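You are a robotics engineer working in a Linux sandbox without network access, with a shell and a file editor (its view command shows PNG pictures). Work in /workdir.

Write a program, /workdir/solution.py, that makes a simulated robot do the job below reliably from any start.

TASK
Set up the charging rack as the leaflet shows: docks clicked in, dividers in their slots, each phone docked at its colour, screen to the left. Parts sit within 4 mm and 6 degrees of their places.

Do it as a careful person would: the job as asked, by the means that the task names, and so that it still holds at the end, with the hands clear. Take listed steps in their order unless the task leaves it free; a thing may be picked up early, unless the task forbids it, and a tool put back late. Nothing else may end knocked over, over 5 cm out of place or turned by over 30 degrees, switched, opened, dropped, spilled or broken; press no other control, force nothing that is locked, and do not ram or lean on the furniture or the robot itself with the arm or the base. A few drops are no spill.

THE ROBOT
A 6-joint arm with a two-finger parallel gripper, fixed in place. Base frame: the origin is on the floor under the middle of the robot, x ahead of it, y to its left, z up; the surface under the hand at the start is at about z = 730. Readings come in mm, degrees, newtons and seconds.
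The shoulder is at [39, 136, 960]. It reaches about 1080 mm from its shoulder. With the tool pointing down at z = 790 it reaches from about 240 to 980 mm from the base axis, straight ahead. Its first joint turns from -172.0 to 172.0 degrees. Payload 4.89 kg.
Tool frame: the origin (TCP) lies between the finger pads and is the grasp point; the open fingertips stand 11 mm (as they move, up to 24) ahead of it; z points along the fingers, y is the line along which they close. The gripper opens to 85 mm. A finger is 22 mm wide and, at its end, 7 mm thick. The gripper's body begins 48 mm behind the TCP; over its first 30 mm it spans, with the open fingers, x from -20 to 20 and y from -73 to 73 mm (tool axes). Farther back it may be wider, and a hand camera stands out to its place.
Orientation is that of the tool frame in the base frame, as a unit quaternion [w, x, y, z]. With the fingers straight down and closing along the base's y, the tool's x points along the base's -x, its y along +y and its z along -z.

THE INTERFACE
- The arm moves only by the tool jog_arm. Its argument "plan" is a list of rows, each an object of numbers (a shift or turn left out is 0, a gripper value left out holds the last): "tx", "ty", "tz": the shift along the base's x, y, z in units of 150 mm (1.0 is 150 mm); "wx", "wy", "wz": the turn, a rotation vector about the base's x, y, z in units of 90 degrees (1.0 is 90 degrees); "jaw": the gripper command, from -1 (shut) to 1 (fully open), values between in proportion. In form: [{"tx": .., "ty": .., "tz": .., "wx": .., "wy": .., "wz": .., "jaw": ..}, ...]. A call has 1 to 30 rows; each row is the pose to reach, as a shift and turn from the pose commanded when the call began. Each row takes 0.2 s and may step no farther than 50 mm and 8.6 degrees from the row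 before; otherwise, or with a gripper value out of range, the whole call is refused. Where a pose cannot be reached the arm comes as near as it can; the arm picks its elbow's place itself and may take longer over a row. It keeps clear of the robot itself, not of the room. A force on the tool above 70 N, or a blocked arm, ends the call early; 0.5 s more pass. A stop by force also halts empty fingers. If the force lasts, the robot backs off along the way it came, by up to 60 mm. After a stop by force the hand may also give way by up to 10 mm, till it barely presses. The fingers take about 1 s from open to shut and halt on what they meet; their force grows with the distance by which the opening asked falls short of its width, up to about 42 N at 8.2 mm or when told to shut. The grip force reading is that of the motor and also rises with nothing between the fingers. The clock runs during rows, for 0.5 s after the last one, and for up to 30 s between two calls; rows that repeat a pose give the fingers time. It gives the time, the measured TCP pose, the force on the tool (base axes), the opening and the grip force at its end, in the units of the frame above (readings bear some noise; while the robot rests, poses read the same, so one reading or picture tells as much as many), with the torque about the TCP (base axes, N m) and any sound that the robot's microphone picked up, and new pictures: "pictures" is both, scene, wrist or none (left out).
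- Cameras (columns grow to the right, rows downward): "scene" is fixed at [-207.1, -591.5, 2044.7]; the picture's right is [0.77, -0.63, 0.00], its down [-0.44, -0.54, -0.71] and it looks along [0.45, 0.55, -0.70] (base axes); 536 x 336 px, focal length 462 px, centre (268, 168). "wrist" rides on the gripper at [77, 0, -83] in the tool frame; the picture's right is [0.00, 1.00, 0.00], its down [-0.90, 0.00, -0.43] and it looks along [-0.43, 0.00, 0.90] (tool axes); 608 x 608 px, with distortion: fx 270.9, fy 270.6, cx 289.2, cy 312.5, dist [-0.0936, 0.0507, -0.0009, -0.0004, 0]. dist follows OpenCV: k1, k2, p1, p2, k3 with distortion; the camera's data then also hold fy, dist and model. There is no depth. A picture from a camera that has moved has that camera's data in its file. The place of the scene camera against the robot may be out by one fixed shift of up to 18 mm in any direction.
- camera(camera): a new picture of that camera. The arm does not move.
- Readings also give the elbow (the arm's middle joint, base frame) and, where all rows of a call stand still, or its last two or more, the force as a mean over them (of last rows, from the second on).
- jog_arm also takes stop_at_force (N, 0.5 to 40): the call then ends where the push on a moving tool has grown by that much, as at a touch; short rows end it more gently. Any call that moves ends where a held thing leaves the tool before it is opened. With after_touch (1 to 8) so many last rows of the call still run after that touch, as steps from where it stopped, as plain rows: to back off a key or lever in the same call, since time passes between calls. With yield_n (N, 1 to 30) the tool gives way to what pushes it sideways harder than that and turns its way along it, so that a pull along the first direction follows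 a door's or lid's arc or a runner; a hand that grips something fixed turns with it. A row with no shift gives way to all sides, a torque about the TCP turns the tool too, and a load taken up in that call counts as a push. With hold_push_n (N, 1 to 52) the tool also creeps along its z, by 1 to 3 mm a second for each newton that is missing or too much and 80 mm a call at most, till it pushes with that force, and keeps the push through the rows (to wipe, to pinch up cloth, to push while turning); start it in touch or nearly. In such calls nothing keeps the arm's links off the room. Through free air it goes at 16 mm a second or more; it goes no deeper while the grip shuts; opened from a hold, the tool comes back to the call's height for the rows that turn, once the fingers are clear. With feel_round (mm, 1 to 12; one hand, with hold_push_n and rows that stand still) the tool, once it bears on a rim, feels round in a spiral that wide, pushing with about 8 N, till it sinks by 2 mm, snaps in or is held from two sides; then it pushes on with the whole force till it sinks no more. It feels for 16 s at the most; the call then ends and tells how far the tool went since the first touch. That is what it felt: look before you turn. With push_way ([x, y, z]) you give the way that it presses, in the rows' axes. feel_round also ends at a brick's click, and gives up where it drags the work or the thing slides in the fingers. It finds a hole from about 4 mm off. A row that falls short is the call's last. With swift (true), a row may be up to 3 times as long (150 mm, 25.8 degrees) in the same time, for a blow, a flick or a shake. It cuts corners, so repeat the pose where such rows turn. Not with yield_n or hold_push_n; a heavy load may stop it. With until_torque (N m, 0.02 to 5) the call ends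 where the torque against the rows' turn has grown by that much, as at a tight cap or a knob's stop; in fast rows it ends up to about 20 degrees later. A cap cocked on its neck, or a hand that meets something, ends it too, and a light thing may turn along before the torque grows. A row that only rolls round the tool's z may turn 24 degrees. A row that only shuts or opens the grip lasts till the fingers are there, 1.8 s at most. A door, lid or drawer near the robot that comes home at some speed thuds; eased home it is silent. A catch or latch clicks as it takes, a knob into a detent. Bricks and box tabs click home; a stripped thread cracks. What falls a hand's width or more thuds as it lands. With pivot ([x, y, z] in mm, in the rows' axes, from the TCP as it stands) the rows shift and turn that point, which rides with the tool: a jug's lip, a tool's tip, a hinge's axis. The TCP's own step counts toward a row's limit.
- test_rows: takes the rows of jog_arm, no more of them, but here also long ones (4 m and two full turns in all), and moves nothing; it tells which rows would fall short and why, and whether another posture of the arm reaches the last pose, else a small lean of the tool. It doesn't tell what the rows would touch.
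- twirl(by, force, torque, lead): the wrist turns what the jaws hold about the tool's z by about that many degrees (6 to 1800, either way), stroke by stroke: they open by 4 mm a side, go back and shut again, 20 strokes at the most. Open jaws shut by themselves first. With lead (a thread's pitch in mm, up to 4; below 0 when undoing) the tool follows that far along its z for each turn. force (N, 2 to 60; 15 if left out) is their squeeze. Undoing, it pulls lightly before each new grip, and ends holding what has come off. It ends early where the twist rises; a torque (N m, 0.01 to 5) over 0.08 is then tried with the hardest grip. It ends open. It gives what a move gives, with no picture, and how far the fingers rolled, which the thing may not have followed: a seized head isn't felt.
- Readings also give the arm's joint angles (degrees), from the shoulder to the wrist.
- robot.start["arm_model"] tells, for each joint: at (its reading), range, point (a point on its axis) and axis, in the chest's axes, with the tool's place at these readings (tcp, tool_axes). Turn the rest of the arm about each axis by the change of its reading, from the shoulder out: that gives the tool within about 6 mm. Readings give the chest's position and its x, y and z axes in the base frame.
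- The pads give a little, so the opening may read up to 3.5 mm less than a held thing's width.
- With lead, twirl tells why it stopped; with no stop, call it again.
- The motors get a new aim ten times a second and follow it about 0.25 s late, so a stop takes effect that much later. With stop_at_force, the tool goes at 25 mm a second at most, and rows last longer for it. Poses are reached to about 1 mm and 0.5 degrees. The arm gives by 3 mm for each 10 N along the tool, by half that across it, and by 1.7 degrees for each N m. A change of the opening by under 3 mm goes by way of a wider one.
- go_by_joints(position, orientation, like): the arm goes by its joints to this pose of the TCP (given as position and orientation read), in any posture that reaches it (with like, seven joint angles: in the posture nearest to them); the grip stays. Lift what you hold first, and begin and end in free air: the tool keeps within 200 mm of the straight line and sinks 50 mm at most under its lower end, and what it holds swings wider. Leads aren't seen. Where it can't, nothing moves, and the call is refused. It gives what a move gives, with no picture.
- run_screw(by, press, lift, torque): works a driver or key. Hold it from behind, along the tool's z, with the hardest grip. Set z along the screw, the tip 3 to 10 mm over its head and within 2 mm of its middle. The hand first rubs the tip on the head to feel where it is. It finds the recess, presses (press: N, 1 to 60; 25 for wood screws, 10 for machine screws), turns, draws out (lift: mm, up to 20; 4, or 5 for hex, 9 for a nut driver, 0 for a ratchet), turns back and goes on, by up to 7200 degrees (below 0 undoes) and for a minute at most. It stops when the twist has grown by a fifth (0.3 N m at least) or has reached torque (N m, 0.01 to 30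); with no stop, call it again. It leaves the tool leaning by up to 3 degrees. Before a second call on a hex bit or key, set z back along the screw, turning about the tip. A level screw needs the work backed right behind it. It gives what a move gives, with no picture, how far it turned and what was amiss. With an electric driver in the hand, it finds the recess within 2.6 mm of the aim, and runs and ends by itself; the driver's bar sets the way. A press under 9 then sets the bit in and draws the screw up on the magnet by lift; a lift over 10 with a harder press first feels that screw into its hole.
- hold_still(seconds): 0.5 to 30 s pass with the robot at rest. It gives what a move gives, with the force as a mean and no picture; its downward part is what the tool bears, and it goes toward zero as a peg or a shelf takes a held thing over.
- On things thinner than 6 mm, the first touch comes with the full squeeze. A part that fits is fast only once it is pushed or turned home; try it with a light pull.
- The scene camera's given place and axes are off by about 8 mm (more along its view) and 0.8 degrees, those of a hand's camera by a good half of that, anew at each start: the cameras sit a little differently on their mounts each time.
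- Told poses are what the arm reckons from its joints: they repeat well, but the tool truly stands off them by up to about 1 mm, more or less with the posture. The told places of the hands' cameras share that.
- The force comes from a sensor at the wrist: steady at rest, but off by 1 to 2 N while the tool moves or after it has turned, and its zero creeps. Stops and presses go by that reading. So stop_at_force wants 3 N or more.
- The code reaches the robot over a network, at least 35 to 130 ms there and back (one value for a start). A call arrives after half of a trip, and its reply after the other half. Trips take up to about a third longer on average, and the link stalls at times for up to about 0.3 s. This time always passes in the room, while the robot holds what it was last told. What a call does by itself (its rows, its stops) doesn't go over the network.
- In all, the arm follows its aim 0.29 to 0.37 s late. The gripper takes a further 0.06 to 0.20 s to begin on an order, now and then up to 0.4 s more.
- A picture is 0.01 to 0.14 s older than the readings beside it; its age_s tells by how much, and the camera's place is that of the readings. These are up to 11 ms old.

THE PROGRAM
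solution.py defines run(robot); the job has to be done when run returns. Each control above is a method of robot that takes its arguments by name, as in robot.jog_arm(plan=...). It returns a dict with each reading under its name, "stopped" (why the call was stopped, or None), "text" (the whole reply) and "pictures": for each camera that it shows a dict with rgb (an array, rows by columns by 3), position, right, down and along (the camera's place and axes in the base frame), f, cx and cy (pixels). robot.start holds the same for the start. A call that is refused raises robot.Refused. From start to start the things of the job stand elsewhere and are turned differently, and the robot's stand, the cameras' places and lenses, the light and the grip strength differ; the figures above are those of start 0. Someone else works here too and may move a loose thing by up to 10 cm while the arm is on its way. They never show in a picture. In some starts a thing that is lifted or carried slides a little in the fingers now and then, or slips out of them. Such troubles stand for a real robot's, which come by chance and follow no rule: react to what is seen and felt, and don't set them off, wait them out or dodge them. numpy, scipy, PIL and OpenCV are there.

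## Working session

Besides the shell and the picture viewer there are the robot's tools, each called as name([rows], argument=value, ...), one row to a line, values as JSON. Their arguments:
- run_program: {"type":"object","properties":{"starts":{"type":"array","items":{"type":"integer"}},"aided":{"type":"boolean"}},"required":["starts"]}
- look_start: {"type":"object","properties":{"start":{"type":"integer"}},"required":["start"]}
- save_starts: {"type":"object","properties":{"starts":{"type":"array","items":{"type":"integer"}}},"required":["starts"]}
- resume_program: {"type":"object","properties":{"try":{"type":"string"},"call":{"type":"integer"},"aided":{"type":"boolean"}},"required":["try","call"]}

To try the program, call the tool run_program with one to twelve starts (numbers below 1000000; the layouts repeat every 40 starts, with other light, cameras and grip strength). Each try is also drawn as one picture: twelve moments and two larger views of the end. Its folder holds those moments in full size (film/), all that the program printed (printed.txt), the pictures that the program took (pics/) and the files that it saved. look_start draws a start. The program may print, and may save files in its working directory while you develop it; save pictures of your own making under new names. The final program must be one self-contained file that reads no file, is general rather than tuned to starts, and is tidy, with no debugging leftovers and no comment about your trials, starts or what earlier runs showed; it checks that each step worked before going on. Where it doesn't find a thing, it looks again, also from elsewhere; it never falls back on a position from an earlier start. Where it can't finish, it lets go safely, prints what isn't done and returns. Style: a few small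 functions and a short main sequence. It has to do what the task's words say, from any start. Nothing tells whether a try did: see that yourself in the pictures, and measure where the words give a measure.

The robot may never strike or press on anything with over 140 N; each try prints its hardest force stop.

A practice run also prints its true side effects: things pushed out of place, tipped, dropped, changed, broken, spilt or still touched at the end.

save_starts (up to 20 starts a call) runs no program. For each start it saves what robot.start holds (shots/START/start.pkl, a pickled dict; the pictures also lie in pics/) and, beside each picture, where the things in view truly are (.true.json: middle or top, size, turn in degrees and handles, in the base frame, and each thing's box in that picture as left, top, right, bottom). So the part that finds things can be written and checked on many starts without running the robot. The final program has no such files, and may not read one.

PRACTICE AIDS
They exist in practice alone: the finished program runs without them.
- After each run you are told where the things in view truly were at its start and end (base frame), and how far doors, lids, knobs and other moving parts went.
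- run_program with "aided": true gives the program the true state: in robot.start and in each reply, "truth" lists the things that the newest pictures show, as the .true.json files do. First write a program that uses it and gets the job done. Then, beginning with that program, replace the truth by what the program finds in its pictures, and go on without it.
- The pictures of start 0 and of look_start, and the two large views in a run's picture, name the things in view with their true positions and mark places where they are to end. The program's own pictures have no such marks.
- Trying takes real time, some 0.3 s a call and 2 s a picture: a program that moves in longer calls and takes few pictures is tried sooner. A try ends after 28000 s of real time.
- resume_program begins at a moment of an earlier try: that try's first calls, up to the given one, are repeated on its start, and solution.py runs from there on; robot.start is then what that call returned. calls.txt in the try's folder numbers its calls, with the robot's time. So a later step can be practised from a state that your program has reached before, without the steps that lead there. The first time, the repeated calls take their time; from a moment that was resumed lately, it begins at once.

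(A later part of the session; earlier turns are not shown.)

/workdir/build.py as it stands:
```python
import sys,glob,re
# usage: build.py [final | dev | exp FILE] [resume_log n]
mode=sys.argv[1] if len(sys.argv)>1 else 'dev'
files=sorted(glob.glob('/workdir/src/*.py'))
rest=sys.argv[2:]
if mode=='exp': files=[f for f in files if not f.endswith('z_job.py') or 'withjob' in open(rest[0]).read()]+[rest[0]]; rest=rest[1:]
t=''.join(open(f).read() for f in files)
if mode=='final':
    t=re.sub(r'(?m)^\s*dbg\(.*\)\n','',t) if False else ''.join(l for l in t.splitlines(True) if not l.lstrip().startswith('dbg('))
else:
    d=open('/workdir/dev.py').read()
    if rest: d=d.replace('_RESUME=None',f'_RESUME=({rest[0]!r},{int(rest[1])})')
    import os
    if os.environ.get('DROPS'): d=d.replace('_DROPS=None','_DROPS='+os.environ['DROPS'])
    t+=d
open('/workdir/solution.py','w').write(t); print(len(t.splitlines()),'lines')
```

```bash
cd /workdir && ls && wc -l src/*.py dev.py build.py kit.py && cat src/a_base.py src/b_arm.py
```

```text
ba0.py
build.py
dev.py
exp1.py
exp_head.py
geo0.py
kit.py
lib.py
mont.py
pics
pv.py
py
reach0.py
runs
shots
show.py
solution.py
src
start0
tmp
tr.py
  120 src/a_base.py
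  157 src/b_arm.py
   99 src/bb_view.py
  125 src/c_things.py
  358 src/d_see.py
  151 src/e_plan.py
  348 src/z_job.py
   71 dev.py
   16 build.py
   42 kit.py
 1487 total
"""Sets up the charging rack: six docks, seven dividers, then six phones.

Lengths are in mm and angles in degrees. A pose is a 4 x 4 matrix. A box is a
4 x 4 matrix too: it maps the cube from -1 to 1 onto the box. Most of the
geometry works on stacks of them as well.
"""
import contextlib
import functools
import itertools
import re
from collections import Counter, namedtuple

import cv2
import numpy as np
from scipy import ndimage
from scipy.optimize import least_squares, linear_sum_assignment
from scipy.spatial.transform import Rotation

inv = np.linalg.inv
norm = np.linalg.norm
UP = np.array([0.0, 0.0, 1.0])
CORNERS = np.array(list(itertools.product((-1.0, 1.0), repeat=3)))


class Trouble(Exception):
    """A step did not work."""


# ---------------------------------------------------------------- geometry

def shift(x=0.0, y=0.0, z=0.0):
    offsets = np.stack(np.broadcast_arrays(x, y, z), -1)
    pose = np.tile(np.eye(4), (*offsets.shape[:-1], 1, 1))
    pose[..., :3, 3] = offsets
    return pose


def turn(x=0.0, y=0.0, z=0.0):
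    """The pose that turns by the rotation vector (x, y, z)."""
    pose = shift(x, y, z)
    turns = Rotation.from_rotvec(place(pose).reshape(-1, 3), degrees=True).as_matrix()
    pose[..., :3, :3], pose[..., :3, 3] = turns.reshape(pose[..., :3, :3].shape), 0
    return pose


def nudge(step):
    """The pose of a shift and a rotation vector, six numbers in all."""
    return shift(*step[:3]) @ turn(*step[3:])


def turn_of(pose):
    return Rotation.from_matrix(pose[:3, :3]).as_rotvec(degrees=True)


def step_of(pose):
    return np.r_[pose[:3, 3], turn_of(pose)]


def place(pose):
    return pose[..., :3, 3]


def placed_at(pose, point):
    moved = pose.copy()
    moved[:3, 3] = point
    return moved


def mapped(pose, points):
    return np.asarray(points) @ np.swapaxes(pose[..., :3, :3], -1, -2) + (
        place(pose)[..., None, :] if pose.ndim > 2 else place(pose))


def unit(vectors):
    return vectors / np.maximum(norm(vectors, axis=-1, keepdims=True), 1e-9)


def dot(a, b):
    return (a * b).sum(-1)


def heading(x, y):
    return np.degrees(np.arctan2(y, x))


def wrapped(angle):
    return (angle + 180) % 360 - 180


def box(size, centre=(0, 0, 0)):
    return shift(*centre) @ np.diag([*np.divide(size, 2), 1])


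def extent(boxes):
    """How far each box reaches from its middle along the base's axes."""
    return np.abs(boxes[..., :3, :3]).sum(-1)


def collides(movers, obstacles, margin):
    """For each set of boxes in `movers`: whether one of them is within `margin` of an obstacle."""
    margin = np.broadcast_to(margin, len(movers))
    apart = place(obstacles) - place(movers)[:, :, None]
    room = extent(movers)[:, :, None] + extent(obstacles) + margin[:, None, None, None]
    sets, i, j = np.nonzero((np.abs(apart) < room).all(-1))
    a, b = movers[sets, i, :3, :3], obstacles[j, :3, :3]
    of_a, of_b = unit(a.swapaxes(1, 2)), unit(b.swapaxes(1, 2))
    across = np.cross(of_a[:, :, None], of_b[:, None]).reshape(-1, 9, 3)
    axes = np.concatenate([of_a, of_b, unit(across + 1e-6)], axis=1)
    room = np.abs(axes @ a).sum(-1) + np.abs(axes @ b).sum(-1) + margin[sets, None]
    hit = (np.abs(dot(axes, apart[sets, i, j, None])) < room).all(-1)
    return np.bincount(sets[hit], minlength=len(movers)) > 0


def ray_hits(into, eye, rays):
    """How far along each ray from `eye` a box begins; `into` is the box's inverse."""
    start = mapped(into, eye[None])
    rays = rays @ np.swapaxes(into[..., :3, :3], -1, -2) + 1e-12
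    enter = ((-np.sign(rays) - start) / rays).max(-1)
    leave = ((np.sign(rays) - start) / rays).min(-1)
    return np.where((enter < leave) & (enter > 0), enter, np.inf)


# ---------------------------------------------------------------- the arm

DOWN = turn(y=180)
EYE = np.array([77.0, 0.0, -83.0])
FULL_GAP = 85.0
PAD_WIDTH, PAD_LENGTH = 22.0, 37.5


def tip_ahead(gap):
    """How far the fingertips stand ahead of the TCP at this opening."""
    return np.sqrt(57.5 ** 2 - (gap / 2 - 5.7) ** 2) - 33.0


def hand_boxes(gap):
    """The hand in the tool frame: the camera, the body and the links of both fingers."""
    g, tip, shut = gap / 2, tip_ahead(gap), 1 - gap / FULL_GAP
    crank = (62 - 7 * shut ** 2, -88 + 24 * shut)
    links = [((g + 3.5, tip), (g + 3.5, tip - 38), 7, PAD_WIDTH),
             ((g + 10, tip - 6), (g + 10, tip - 40), 7, 16),
             ((g + 7.5, tip - 39), (13, -80), 13, 39),
             ((g + 3, tip - 44), (g + 31, tip - 48), 11, 29),
             ((g + 24, tip - 42), (crank[0], crank[1] - 7), 15, 32)]
    boxes = [box((64, 28, 46), (68, 0, -105)), box((40, 70, 52), (0, 0, -78)),
             box((40, 124, 40), (0, 0, -84)), box((76, 76, 100), (0, 0, -152)),
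             box((26, 32, 42), (-42, 0, -103))]
    for (start, end, thick, wide), side in itertools.product(links, (1, -1)):
        (y0, z0), (y1, z1) = np.multiply([start, end], [side, 1])
        boxes.append(shift(0, (y0 + y1) / 2, (z0 + z1) / 2) @ turn(x=heading(y1 - y0, z1 - z0))
                     @ box((wide, np.hypot(y1 - y0, z1 - z0), thick)))
    return np.array(boxes)


def pointing(spin=0.0, outward=0.0, sideways=0.0):
    """The tool pointing down, leant and then spun about the vertical."""
    return turn(z=spin) @ turn(x=sideways, y=-outward) @ DOWN


def lean_of(tool):
    return np.degrees(np.arccos(np.clip(-tool[..., 2, 2], -1, 1)))


class Reach:
    """Where the wrist stands for a pose of the tool, and whether the arm gets there."""

    def __init__(self, start):
        model = start["arm_model"]
        points, axes = np.array(model["point"]), np.array(model["axis"])
        flat = points - np.outer(points @ axes[1], axes[1])
        self.shoulder = start["chest position"] + np.r_[points[0, :2], points[1, 2]]
        self.longest = norm(flat[3] - flat[1]) + norm(flat[4] - flat[3]) - 9
        self.aside = (points[6] - points[0]) @ axes[1]
        self.wrist = abs((points[6] - points[5]) @ axes[5])
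        self.hand = (model["tcp"] - points[5]) @ axes[6]
        self.roll_limit = model["range"][6][1] - 4

    def posture(self, tool):
        """The wrist's three joints, the arm's bearing and the last joint's angle."""
        last = place(tool) - self.hand * tool[..., :3, 2]
        x, y, _ = (last - self.shoulder).T
        bearing = heading(x, y) - np.degrees(np.arcsin(np.minimum(1, self.aside / np.hypot(x, y))))
        left = turn(z=bearing)[..., :3, 1]
        back = unit(np.cross(tool[..., :3, 2], left))
        middle = last - self.wrist * back
        roll = heading(-dot(tool[..., :3, 0], back), dot(tool[..., :3, 1], back))
        return np.stack([last, middle, middle - self.aside * left], -2), bearing, roll

    def allows(self, tool):
        joints, _, roll = self.posture(tool)
        stretch = norm(joints[..., 2, :] - self.shoulder, axis=-1)
        return (stretch > 300) & (stretch < self.longest + 1) & (np.abs(roll) < self.roll_limit)

    def pulled_in(self, tool):
        """The pose, moved level toward the robot as far as needed to be in reach."""
        for _ in range(3):
            inward = self.shoulder - self.posture(tool)[0][..., 2, :]
            excess = np.maximum(norm(inward, axis=-1) - self.longest, 0)
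            tool = shift(*excess * unit(inward * [1, 1, 0]).T) @ tool
        return tool

    def wrist_boxes(self, tools):
        joints = self.posture(tools)[0]
        return shift(*np.moveaxis(joints, -1, 0)) @ np.array([box([size] * 3) for size in (110, 116, 150)])

    def angles(self, tool):
        """The arguments of `pointing` for the pose, with the spin that the last joint allows."""
        _, bearing, roll = self.posture(tool)
        x, y, z, w = Rotation.from_matrix((tool @ DOWN)[:3, :3]).as_quat()
        spin = bearing - roll + wrapped(2 * heading(w, z) - bearing + roll)
        lean = turn_of(turn(z=-spin) @ tool @ DOWN)
        return np.array([spin, -lean[1], lean[0]])

    def line(self, start, end, step):
        """The poses after `start` on the straight way to `end`, about `step` apart."""
        a, b = self.angles(start), self.angles(end)
        way = place(end) - place(start)
        swing = abs(b[0] - a[0]) + norm(b[1:] - a[1:])
        count = int(max(norm(way), 4.6 * swing) / step) + 1
        shares = np.arange(1, count + 1)[:, None] / count
        poses = self.pulled_in(shift(*(place(start) + way * shares).T) @ pointing(*(a + (b - a) * shares).T))
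        poses[-1] = end
        return poses


class Arm:
    """Moves the tool and keeps the newest readings. `clicked` tells whether
    a dock was last heard to snap in rather than to pop out."""

    def __init__(self, robot):
        self.robot = robot
        self.reach = Reach(robot.start)
        self.mount = np.eye(4)
        self.clicked = True
        self.take(robot.start)

    def take(self, reply):
        self.gap = reply["finger_gap"]
        self.stopped = reply["stopped"] or ""
        for sound in re.findall("snap|pop", str(reply.get("heard"))):
            self.clicked = sound == "snap"
        self.tool = shift(*reply["position"])
        self.tool[:3, :3] = Rotation.from_quat(np.roll(reply["orientation"], -1)).as_matrix()

    def go(self, *stops, gap=None, step=36, **options):
        """Goes straight from stop to stop, pausing at each, and tells whether it got to the last."""
        poses = [self.tool]
        for stop in stops:
            poses += [*self.reach.line(poses[-1], stop, step), stop, stop]
        for first in range(0, len(poses) - 1, 30):
            base, *ahead = poses[first:first + 31]
            rows = [np.r_[(place(pose) - place(base)) / 150, turn_of(pose @ inv(base)) / 90] for pose in ahead]
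            plan = [dict(zip(("tx", "ty", "tz", "wx", "wy", "wz"), row.tolist()), **jaw(gap)) for row in rows]
            self.take(self.robot.jog_arm(plan=plan, **options))
            if self.stopped:
                return False
        return True

    def creep(self, *stops, force, step=5):
        """Goes slowly and tells whether it got to the last stop without meeting this force."""
        return self.go(*stops, step=step, stop_at_force=force)

    def feel_round(self, force):
        """Feels for the hole below the held part and pushes the part into it."""
        self.take(self.robot.jog_arm(plan=[{"tz": 0}] * 2, hold_push_n=force, feel_round=4, push_way=[0, 0, -1]))

    def grip(self, gap):
        self.take(self.robot.jog_arm(plan=[jaw(gap)]))

    def view(self):
        picture = self.robot.camera(camera="wrist")["pictures"]["wrist"]
        return View(picture, self.mount, self.tool, self.gap)


def jaw(gap):
    """The entry of a row that asks for this opening; None keeps the last one."""
    return {} if gap is None else {"jaw": float(np.clip(2 * gap / FULL_GAP - 1, -1, 1))}
```

```bash
cd /workdir && cat src/z_job.py
```

```text
# ---------------------------------------------------------------- the job

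# Views as target in the rack's frame, distance, and the arguments of `pointing`.
CALIBRATION = [((0, 0, 0), 240, *angles) for angles in
               ((0, 0, 0), (85, 0, 0), (0, 30, 0), (-85, 0, 0), (0, -15, 25), (0, 5, -25))]
SURVEY = [((60, -290, 0), 320, -25, 15), ((140, -60, 0), 320, -10, 20), ((0, 0, 0), 430, 0, 5),
          ((140, 120, 0), 320, 15, 20), ((40, 270, 40), 300, 50, 15)]
SEARCH = [(0, 0), (0, 0), (3, 0), (-3, 0), (0, 3), (0, -3)]   # where a hole is sought, one after the other
TOUCH = 5.0   # newtons; a harder push may shift a part in the fingers
HOME = 2.5    # a part that stands less than this too high is at its full depth
PLUG = 6.0    # how far a dock's plug goes into the phone
ROUNDS = 10


def overview(y=280):
    return shift(560, y, TABLE + 350) @ pointing(0, 15)


class Job:
    """Knows where the things are and puts the parts into the rack."""

    def __init__(self, robot):
        self.arm = Arm(robot)
        self.rack = None
        self.things, self.holders, self.stages = [], [], stages_of(PHONES)
        self.held = self.grasp = self.origin = self.suspect = None

    @property
    def seats(self):
        return sum(self.stages, [])

    def space(self, without=None):
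        return Space(self.arm.reach, self.rack, [thing for thing in self.things if thing is not without])

    def group(self, base):
        return [base, *(thing for thing in self.things if thing.base is base)]

    def lose(self, part, why):
        """Gives up on where the part is, so that it is looked for again."""
        if self.held:
            self.let_go()
        self.things.remove(part)
        self.suspect = place(part.pose)
        raise Trouble(f"the {part.shape.name} {why}")

    # Looking

    def locate_rack(self):
        """Finds the rack, calibrates the camera on it and reads its labels."""
        self.arm.go(self.arm.reach.pulled_in(shift(z=max(0, TABLE + 350 - self.arm.tool[2, 3])) @ self.arm.tool))
        for y in (280, 0, 520):
            self.arm.go(overview(y), gap=FULL_GAP)
            first = self.arm.view()
            self.rack = find_rack(first)
            if self.rack:
                break
        else:
            raise Trouble("the rack is not to be seen")
        self.things = [self.rack]
        views = [first, *self.look(CALIBRATION)]
        self.arm.mount = calibrate(self.rack, views, [])
        self.stages = stages_of(read_labels(views, self.rack))
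        dbg('labels', [seat.shape.name for seat in self.stages[2]], job=self)

    def look(self, sights):
        """Takes those of the views that the hand can get to."""
        views = []
        for target, distance, *angles in sights:
            tool = self.arm.reach.pulled_in(looking(mapped(self.rack.pose, target), distance, *angles))
            if self.space().free(tool[None], hand_boxes(FULL_GAP), 15)[0]:
                self.travel(tool, FULL_GAP)
                views.append(self.arm.view())
        return views

    def look_around(self, point):
        target = mapped(inv(self.rack.pose), [*point[:2], TABLE + 20])
        return self.look([(target, 260, *angles) for angles in ((70, 20), (0, 0), (0, 30), (-70, 20))])

    def survey(self):
        """Finds the holders, the leaflets and all the parts."""
        views, centre = self.look(SURVEY), place(self.rack.pose)
        for shape, y in zip(HOLDERS, (280, -280, 0)):
            group = find_holder(views, self.things, shape, centre)
            if not group:
                views += self.look_around(centre + [80, y, 0])
                group = find_holder(views, self.things, shape, centre)
            if not group:
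                raise Trouble(f"the {shape.name} is not to be seen")
            self.holders.append(group[0])
            self.things += group
        face(views, self.things, self.group(self.holders[0]))
        self.things += find_leaflets(views, self.things, centre)
        self.find_missing(views)
        dbg('survey', job=self)

    def missing(self):
        return list((Counter(seat.shape for seat in self.seats) - Counter(t.shape for t in self.things)).elements())

    def find_missing(self, views):
        """Finds the parts whose places are not known, with more views where needed."""
        for further in (None, (150, 200), (150, -200), (-150, 0), (0, 350), (0, -350)):
            if further and self.missing():
                views = views + self.look_around(mapped(self.rack.pose, (*further, 0)))[::2]
            for shape in self.missing():
                hints = [Thing(shape, holder.pose @ spot, holder)
                         for holder in self.holders if shape in holder.shape.parts for spot in holder.shape.places]
                hints += [Thing(shape, self.rack.pose @ seat.spot, self.rack)
                          for seat in self.seats if seat.shape is shape]
                part = find_loose(views, self.things, shape, self.rack.pose @ WORK_AREA, hints)
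                self.things += [part] if part else []
        self.suspect = None

    def review(self):
        """Checks by pictures that every part is where it is thought to be, and finds those that are not."""
        views = self.look(SURVEY)
        if self.suspect is not None:
            for holder in self.holders:
                follow_holder(views, self.things, self.group(holder))
            views += self.look_around(self.suspect)
        clicked = [seat.part for seat in self.stages[0]]
        for part in [t for t in self.things if t.shape in (DOCK, DIVIDER, *PHONES) and t not in clicked]:
            support = support_of(views, part, self.things)
            dbg('review', part.shape.name, place(part.pose), support)
            if support < (-0.3 if part.base else 0.5):
                self.things.remove(part)
        for seat in self.seats:
            seat.part = seat.part if seat.part in self.things else None
        self.find_missing(views)
        dbg('reviewed', job=self)

    # Moving

    def travel(self, end, gap):
        body = np.concatenate([hand_boxes(self.arm.gap), hand_boxes(gap)[5:]])
        if not self.arm.go(*self.space().route(self.arm.tool, end, body, 18), gap=gap):
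            raise Trouble(f"the hand was stopped: {self.arm.stopped}")

    def carry(self, end):
        """Takes the held part along until the tool is at `end`."""
        load = inv(self.arm.tool) @ shift(z=[[0], [-SLIDE / 2], [-SLIDE]]) @ self.held.solids
        body = np.concatenate([hand_boxes(self.arm.gap), *load])
        arrived = self.arm.go(*self.space(self.held).route(self.arm.tool, end, body, 9))
        self.check_hold()
        if not arrived:
            raise Trouble(f"the hand was stopped: {self.arm.stopped}")

    def check_hold(self):
        """Updates the held part's pose and makes sure that it is still between the fingers."""
        self.held.pose = self.arm.tool @ inv(self.grasp.hold)
        if abs(self.arm.gap - self.grasp.width) > min(4, self.grasp.width / 2) or "left the tool" in self.arm.stopped:
            self.lose(self.held, "is not in the fingers")

    # Handling

    def choose(self, seat):
        """The part for the seat, its grasp, and whether that takes it straight in. Loose parts go first."""
        seated = [other.part for other in self.seats]
        parts = [thing for thing in self.things if thing.shape is seat.shape and thing not in seated]
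        parts.sort(key=lambda part: (part.base in self.holders, -part.pose[1, 3]))
        goals = [self.rack.pose @ seat.spot @ twin for twin in seat.shape.twins]
        for part, margin in itertools.product(parts, (2.5, 0.5)):
            direct = self.space(part).grasp(part, goals, margin)
            grasp = direct or self.space(part).parking_grasp(part, goals, margin)
            if grasp:
                return part, grasp, direct is not None
        raise Trouble(f"no {seat.shape.name} can be grasped" if parts else f"a {seat.shape.name} is not to be seen")

    def confirm(self, part):
        """Corrects the part's pose by a close look."""
        view = self.arm.view()
        dbg('before pick', part.shape.name, step_of(part.pose), job=self)
        if part.base:
            slack, frame = [1.5, 1.5, 0.7, 0.05, 0.05, 0.7], shift(*place(part.pose))
            share = fit(self.group(part.base), [view], self.things, slack, frame=frame)
        else:
            share = fit_loose(part, [view], self.things, 0.7)
        support = support_of([view], part, self.things)
        dbg('at pick', part.shape.name, step_of(part.pose), share, support, job=self)
        if part.base and share < 0.3:
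            self.suspect = place(part.pose)
            raise Trouble(f"the {part.base.shape.name} has moved")
        if share < 0.3 or support < 0:
            self.lose(part, "has moved")

    def pick(self, part, grasp):
        """Grips the part and lifts it."""
        self.travel(part.pose @ grasp.hold @ shift(z=-STAND_OFF), grasp.opening)
        self.confirm(part)
        tool, self.grasp = part.pose @ grasp.hold, grasp
        self.arm.go(tool @ shift(z=20 - STAND_OFF))
        if not self.arm.creep(tool, force=10, step=4) and norm(place(tool) - place(self.arm.tool)) > 3:
            self.back_off()
            self.lose(part, "is not free to grip")
        self.arm.grip(grasp.width - 10)
        between_pads = step_of(inv(tool) @ self.arm.tool) * [1, 0, 1, 0, 1, 0]
        self.held, self.grasp, part.base = part, grasp._replace(hold=grasp.hold @ nudge(between_pads)), None
        dbg('gripped', self.arm.gap, between_pads)
        self.check_hold()
        origin = part.pose
        lifted = self.arm.creep(shift(z=LIFT) @ self.arm.tool, force=20)
        self.check_hold()
        if not lifted:
            self.lower(origin)
            self.lose(part, "is stuck")

    def lower(self, goal, force=TOUCH, step=2):
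        """Brings the held part straight down on `goal` until it meets this force; gives how high above it stops."""
        tool = goal @ self.grasp.hold
        self.arm.creep(placed_at(tool, [*place(tool)[:2], self.arm.tool[2, 3] - 1]), shift(z=-9) @ tool,
                       force=force, step=step)
        self.check_hold()
        dbg('lowered', force, step_of(inv(goal) @ self.held.pose), self.arm.clicked)
        return self.held.pose[2, 3] - goal[2, 3]

    def feel_rim(self, goal, entry):
        """Touches the rim beside the hole, which tells how far the held part has slid in the fingers."""
        beside = shift(y=-7) @ goal
        self.carry(shift(z=LIFT) @ beside @ self.grasp.hold)
        slid = self.lower(shift(z=entry) @ beside)
        self.grasp = self.grasp._replace(hold=inv(shift(z=-slid) @ self.held.pose) @ self.arm.tool)

    def find_hole(self, goal, entry):
        """Lowers the held part on `goal`; where it meets the rim, feels round for the hole."""
        for offset in SEARCH:
            aim = shift(*offset) @ goal
            self.arm.creep(shift(z=6) @ self.arm.tool, *shift(z=[entry + 6, entry + 3]) @ aim @ self.grasp.hold,
                           force=2 * TOUCH)
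            if self.lower(aim, step=1) > entry - 4:
                self.arm.feel_round(self.push)
                self.check_hold()
                dbg('felt', self.push, place(self.held.pose) - place(aim), self.arm.stopped)
            if self.held.pose[2, 3] - goal[2, 3] < entry - 1:
                aim = placed_at(goal, [*place(self.held.pose)[:2], goal[2, 3]])
                if self.lower(aim, 1.6 * TOUCH, step=1) < entry - 3:
                    return
        raise Trouble(f"the {self.held.shape.name} does not go in")

    def press(self, part):
        """Presses the part home with the shut fingertips; gives how much too high it then stands."""
        tool = self.space(part).pressing(part, self.arm.tool)
        self.travel(shift(z=16) @ tool, 0)
        for force in (10, 20):
            self.arm.creep(shift(z=-6 - force / 2) @ tool, force=force, step=3)
            height = self.arm.tool[2, 3] - tool[2, 3]
            dbg('pressed', force, height, self.arm.clicked)
            if height < HOME and self.arm.clicked:
                break
        self.arm.go(shift(z=25) @ tool)
        return height

    def insert(self, seat, goal):
        """Puts the held part into its seat."""
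        part, self.arm.clicked = self.held, seat.shape is not DOCK
        self.feel_rim(goal, seat.entry)
        self.find_hole(goal, seat.entry)
        self.let_go()
        part.pose, part.base = goal, self.rack
        height = self.press(part)
        if abs(height) < HOME and self.arm.clicked:
            seat.part = part
        elif seat.shape in PHONES and abs(height - PLUG) < HOME:
            # It stands on the plug, so it is upside down.
            part.pose = shift(z=height) @ goal @ turn(y=180)
        else:
            self.lose(part, "does not go home")

    def set_down(self, goal):
        self.carry(shift(z=LIFT) @ goal @ self.grasp.hold)
        self.lower(goal)
        self.held.pose = placed_at(goal, [*place(self.held.pose)[:2], goal[2, 3]])
        self.let_go()

    def let_go(self):
        self.held = None
        self.arm.grip(self.grasp.opening)
        self.back_off()

    def back_off(self):
        self.arm.creep(self.arm.reach.pulled_in(self.arm.tool @ shift(z=-STAND_OFF)), force=30)

    def set_aside(self):
        """Frees the hand after a setback: a part that it still holds goes on the table in front of the rack."""
        part = self.held
        if part:
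            with contextlib.suppress(Trouble, IndexError):
                self.arm.creep(shift(z=20) @ self.arm.tool, force=20)
                self.check_hold()
                self.set_down(self.space(part).clearing(part)[0])
        if self.held:
            with contextlib.suppress(Trouble):
                self.lower(placed_at(part.pose, [*place(part.pose)[:2], TABLE]))
                self.let_go()
        if part in self.things:
            self.things.remove(part)
            self.suspect = place(part.pose)

    def fill(self, seat):
        """Takes a part to the seat, by way of the table if it needs another grip."""
        for _ in range(6):
            part, grasp, direct = self.choose(seat)
            dbg('grasp', part.shape.name, place(part.pose), direct, grasp.width, grasp.opening, place(grasp.hold), self.arm.reach.angles(part.pose @ grasp.hold), self.arm.reach.angles(grasp.goal @ grasp.hold))
            self.pick(part, grasp)
            if direct:
                self.insert(seat, grasp.goal)
            else:
                self.set_down(grasp.goal)
            if seat.part:
                return
        raise Trouble(f"the {seat.shape.name} cannot be turned the right way")

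    def complete(self, seats):
        """Fills the seats in their order, looks at the result, and makes good what went wrong."""
        why = "a part does not stay in its place"
        for _ in range(ROUNDS):
            try:
                for seat in seats:
                    if not seat.part:
                        self.fill(seat)
            except Trouble as trouble:
                why = str(trouble)
                dbg('TROUBLE', why)
                print("Looking again:", why)
                self.set_aside()
            self.review()
            if all(seat.part for seat in seats):
                return
        raise Trouble(why)


def run(robot):
    job = Job(robot)
    try:
        job.locate_rack()
        job.survey()
        seats = []
        for stage in job.stages:
            seats += stage
            job.complete(seats)
        print("The rack is set up.")
    except (Trouble, robot.Refused) as trouble:
        undone = Counter(seat.shape.name for seat in job.seats if not seat.part)
        print(f"Stopped because {trouble}. Not in the rack:", ", ".join(f"{n} x {name}" for name, n in undone.items()))
    with contextlib.suppress(Trouble, robot.Refused):
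        job.set_aside()
        if job.rack:
            job.travel(overview(), FULL_GAP)
```

```bash
cd /workdir && cat src/bb_view.py src/c_things.py
```

```text
# ---------------------------------------------------------------- pictures

# Paints as seen beside the table: logs of red / green, blue / green and brightness,
# each against the table's, and their spreads.
LOOKS = {
    "table": ((0.0, 0.0, -0.05), (0.022, 0.022, 0.3)),
    "wood": ((0.38, -0.25, -0.65), (0.04, 0.055, 0.4)),
    "grey": ((0.1, 0.125, -0.05), (0.02, 0.022, 0.25)),
    "white": ((0.155, 0.055, 0.15), (0.028, 0.028, 0.35)),
    "shade": ((0.15, 0.045, -0.7), (0.035, 0.035, 0.3)),
    "black": ((0.13, 0.08, -1.2), (0.06, 0.06, 0.45)),
    "glass": ((0.15, 0.05, -1.6), (0.15, 0.15, 0.4)),
    "red": ((1.15, 0.01, -0.3), (0.17, 0.05, 0.25)),
    "blue": ((-0.28, 0.6, -0.3), (0.11, 0.09, 0.3)),
    "green": ((-0.53, -0.41, -0.3), (0.1, 0.07, 0.25)),
    "yellow": ((0.32, -1.05, 0.0), (0.04, 0.25, 0.25)),
    "purple": ((0.48, 0.68, -0.2), (0.08, 0.12, 0.25)),
}
PAINTS = list(LOOKS)


def tones(image):
    """Each pixel's two log colour ratios and log brightness, against the table's."""
    red, green, blue = np.moveaxis(cv2.GaussianBlur(image, (0, 0), 0.7) + 8, -1, 0)
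    tone = np.log(np.stack([red / green, blue / green, red + green + blue], -1))
    greenish = (np.abs(tone[..., :2].sum(-1) + 0.3) < 0.15) & (tone[..., :2].max(-1) < 0.03) & (green > 60)
    return tone - np.median(tone[greenish], axis=0)


def likeness(tone):
    """For each paint, how well each pixel matches it, as a log likelihood."""
    fits = [-3.5 * np.log1p((((tone - np.float32(mean)) / np.float32(spread)) ** 2).sum(-1) / 4)
            - np.float32(np.log(np.prod(spread))) for mean, spread in LOOKS.values()]
    return np.logaddexp(fits, np.float32(-1.0))


class View:
    """A picture from the hand's camera; `mount` corrects the camera's told pose."""

    def __init__(self, picture, mount, tool, gap):
        axes = np.transpose([picture["right"], picture["down"], picture["along"]])
        self.told = shift(*picture["position"])
        self.told[:3, :3] = Rotation.from_matrix(axes).as_matrix()
        self.pose = self.told @ mount
        self.focal = np.array([picture["f"], picture["fy"]])
        self.centre = np.array([picture["cx"], picture["cy"]])
        self.dist = np.array(picture["dist"])
        self.image = picture["rgb"].astype(np.float32)
        self.like = likeness(tones(self.image))
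        self.tool = tool
        self.hand = tool @ hand_boxes(gap)[1:]

    @property
    def eye(self):
        return place(self.pose)

    def pixels(self, points):
        """Column and row of each point; far outside for a point behind the camera."""
        x, y, z = np.moveaxis((points - self.eye) @ self.pose[:3, :3], -1, 0)
        z = np.maximum(z, 1.0)
        x, y = x / z, y / z
        k1, k2, p1, p2, _ = self.dist
        r = x * x + y * y
        gain = 1 + k1 * r + k2 * r * r + 2 * (p1 * y + p2 * x)
        return np.stack([x * gain + p2 * r, y * gain + p1 * r], -1) * self.focal + self.centre

    def inside(self, pixels, border=0):
        return ((pixels >= border) & (pixels <= np.subtract(self.image.shape[1::-1], border + 1))).all(-1)

    def sees(self, points, boxes):
        """Which points are in the picture and hidden neither by the boxes nor by the hand."""
        rays = points - self.eye
        first = ray_hits(inv(np.concatenate([boxes, self.hand])), self.eye, unit(rays)).min(0)
        return self.inside(self.pixels(points), 6) & (first > norm(rays, axis=1) - 1.0)

    def rays(self, step):
        """The direction of every `step`-th pixel."""
        grid = np.dstack(np.mgrid[:self.image.shape[0]:step, :self.image.shape[1]:step][::-1])
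        flat = cv2.undistortPoints(((grid - self.centre) / self.focal).reshape(-1, 1, 2), np.eye(3), self.dist)
        return unit(np.insert(flat.reshape(grid.shape), 2, 1, axis=-1)) @ self.pose[:3, :3].T

    def expected(self, things):
        """Range and paint that the things, the hand and the table would give each pixel."""
        rays = self.rays(2)
        depth = np.full(rays.shape[:2], np.inf)
        paint = np.zeros(depth.shape, int)
        pieces = [(piece @ box((2.2, 2.2, 2.2)), 0) for piece in self.hand]
        pieces += [piece for thing in things for piece in zip(thing.pose @ thing.shape.boxes, thing.shape.paints)]
        for piece, colour in pieces:
            corners = np.clip(self.pixels(mapped(piece, CORNERS)) / 2, -99, 9999).astype(int)
            (left, top), (right, bottom) = np.maximum([corners.min(0) - 8, corners.max(0) + 8], 0)
            window = np.s_[top:bottom, left:right]
            hits = ray_hits(inv(piece), self.eye, rays[window])
            paint[window][hits < depth[window]] = colour
            depth[window] = np.minimum(depth[window], hits)
        return [cv2.resize(layer.astype(np.float32), self.image.shape[1::-1], interpolation=cv2.INTER_NEAREST)
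                for layer in (depth, paint)]


# ---------------------------------------------------------------- the things

TABLE = 730.0
COLOURS = ("red", "blue", "green", "yellow", "white", "purple")
HALF_TURNS = [turn(x=180), turn(y=180), turn(z=180)]


class Shape:
    """Painted boxes, the main one first. `marks` are flat and lie on the main one.
    Turned by one of `twins` the shape is the same, by one of `flips` it looks much the same."""

    def __init__(self, name, solids, marks=(), twins=(), flips=(), rounded=0.0, grain=6.0):
        self.name, self.rounded = name, rounded
        self.twins, self.flips = [np.eye(4), *twins], [np.eye(4), *flips]
        self.paints = np.array([PAINTS.index(paint) for _, paint in [*solids, *marks]])
        self.boxes = np.array([piece for piece, _ in [*solids, *marks]])
        self.solids = self.boxes[:len(solids)]
        self.size = 2 * np.diag(self.boxes[0])[:3]
        self.corners = mapped(self.solids, CORNERS).reshape(-1, 3)
        self.spots = self.spread_spots(grain)
        self.edges = self.spread_edges(grain * 0.6)

    def spread_spots(self, grain):
        """Points all over the surface: place, outward area and paint."""
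        rows = []
        for solid, paint in zip(self.solids, self.paints):
            size = 2 * np.diag(solid)[:3]
            for axis, side in itertools.product(range(3), (-1, 1)):
                ticks = [[side] if k == axis else middles(size[k], grain) for k in range(3)]
                points = mapped(solid, list(itertools.product(*ticks)))
                area = np.eye(3)[axis] * side * size.prod() / size[axis] / len(points)
                rows += [[*point, *area, paint] for point in points]
        rows = np.array(rows)
        for mark, paint in list(zip(self.boxes, self.paints))[len(self.solids):]:
            rows[np.abs(mapped(inv(mark), rows[:, :3])).max(1) < 1, 6] = paint
        return rows[:, :3], rows[:, 3:6], rows[:, 6].astype(int)

    def spread_edges(self, grain):
        """Points along the edges: place, the normals of the two faces, and the box's number."""
        rows = []
        for index, piece in enumerate(self.boxes):
            radius = self.rounded if index == 0 else 0.0
            half = np.diag(piece)[:3] - radius
            for axis, s, t in itertools.product(range(3), (-1, 1), (-1, 1)):
                way, a, b = np.roll(np.eye(3), -axis, axis=0) * [[1], [s], [t]]
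                reach = half[axis] - 1.5 - 1.5 * radius
                rows += [[*(place(piece) + half * (a + b) + way * reach * tick), *a, *b, index]
                         for tick in middles(2 * reach, grain) if PAINTS[self.paints[index]] != "glass"]
        rows = np.array(rows)
        return rows[:, :3], rows[:, 3:6], rows[:, 6:9], rows[:, 9].astype(int)


def middles(length, grain):
    """The middles of the pieces, about `grain` long, of a length; scaled to -1..1."""
    count = int(np.ceil(max(length, 0) / grain))
    return (2 * np.arange(count) + 1) / max(count, 1) - 1


def row(count, pitch):
    """Places along y, from left to right."""
    return pitch * ((count - 1) / 2 - np.arange(count))


def phone_shape(colour):
    screen, lenses = box((52, 0.1, 112), (0, 4.5, 0)), box((11, 0.1, 22), (17.5, -4.5, 45))
    return Shape(f"{colour} phone", [(box((58, 9, 122)), colour)], [(screen, "glass"), (lenses, "shade")],
                 flips=HALF_TURNS, rounded=1.8, grain=8)


class Holder(Shape):
    """A wooden block with a row of places, one for each of these parts."""

    def __init__(self, name, width, length, parts, pitch, height):
        super().__init__(name, [(box((width, length, 18), (0, 0, -9)), "wood")], grain=10)
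        self.parts = parts
        self.places = shift(0, row(len(parts), pitch), height)


DOCK = Shape("dock", [(box((66, 18, 25)), "white"), (box((12, 4, 9), (0, 0, -17)), "white")],
             [(box((58.5, 9.6, 0.1), (0, 0, 12.5)), "shade")],
             twins=[turn(z=180)], flips=[turn(x=90), turn(x=180), turn(x=-90)], grain=4)
DIVIDER = Shape("divider", [(box((70, 4, 62)), "black")], twins=HALF_TURNS, flips=[turn(y=90)],
                rounded=0.8, grain=7)
PHONES = [phone_shape(colour) for colour in COLOURS]
RACK = Shape("rack", [(box((100, 330, 21), (-6, 0, -10.5)), "grey")],
             [(box((70.3, 4.3, 0.1), (0, y, 0)), "black") for y in row(7, 50)]
             + [(box((12.1, 4.6, 0.1), (0, y, 0)), "black") for y in row(6, 50)]
             + [(box((13, 30, 0.1), (-45.45, y, 0)), colour) for y, colour in zip(row(6, 50), COLOURS)],
             grain=12)
LEAFLET = Shape("leaflet", [(box((2, 420, 297), (1, 0, 148.5)), "white")], grain=20)
LEAFLET_FOOT = Shape("leaflet", [(box((2, 420, 100), (1, 0, 50)), "white")], grain=15)
HOLDERS = [Holder("phone holder", 73, 240, PHONES, 42, 48), Holder("divider holder", 84, 222, [DIVIDER] * 7, 32, 18),
           Holder("dock holder", 60, 282, [DOCK] * 6, 50, 12.5)]


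class Thing:
    """A shape at a pose in the base frame; `base` is the holder or rack that it stands in."""

    def __init__(self, shape, pose, base=None):
        self.shape, self.pose, self.base = shape, pose, base

    @property
    def solids(self):
        return self.pose @ self.shape.solids


def solids_of(things):
    return np.concatenate([np.empty((0, 4, 4))] + [thing.solids for thing in things])


class Seat:
    """A place in the rack; its part goes `entry` deep into it."""

    def __init__(self, shape, y, height, entry):
        self.shape, self.spot, self.entry = shape, shift(0, y, height), entry
        self.part = None


def stages_of(phones):
    """The seats, step by step as the leaflet has them, for phones in this order from the left."""
    return [[Seat(DOCK, y, 12.5, 9) for y in row(6, 50)],
            [Seat(DIVIDER, y, 19, 12) for y in row(7, 50)],
            [Seat(phone, y, 69, 17) for phone, y in zip(phones, row(6, 50))]]
```

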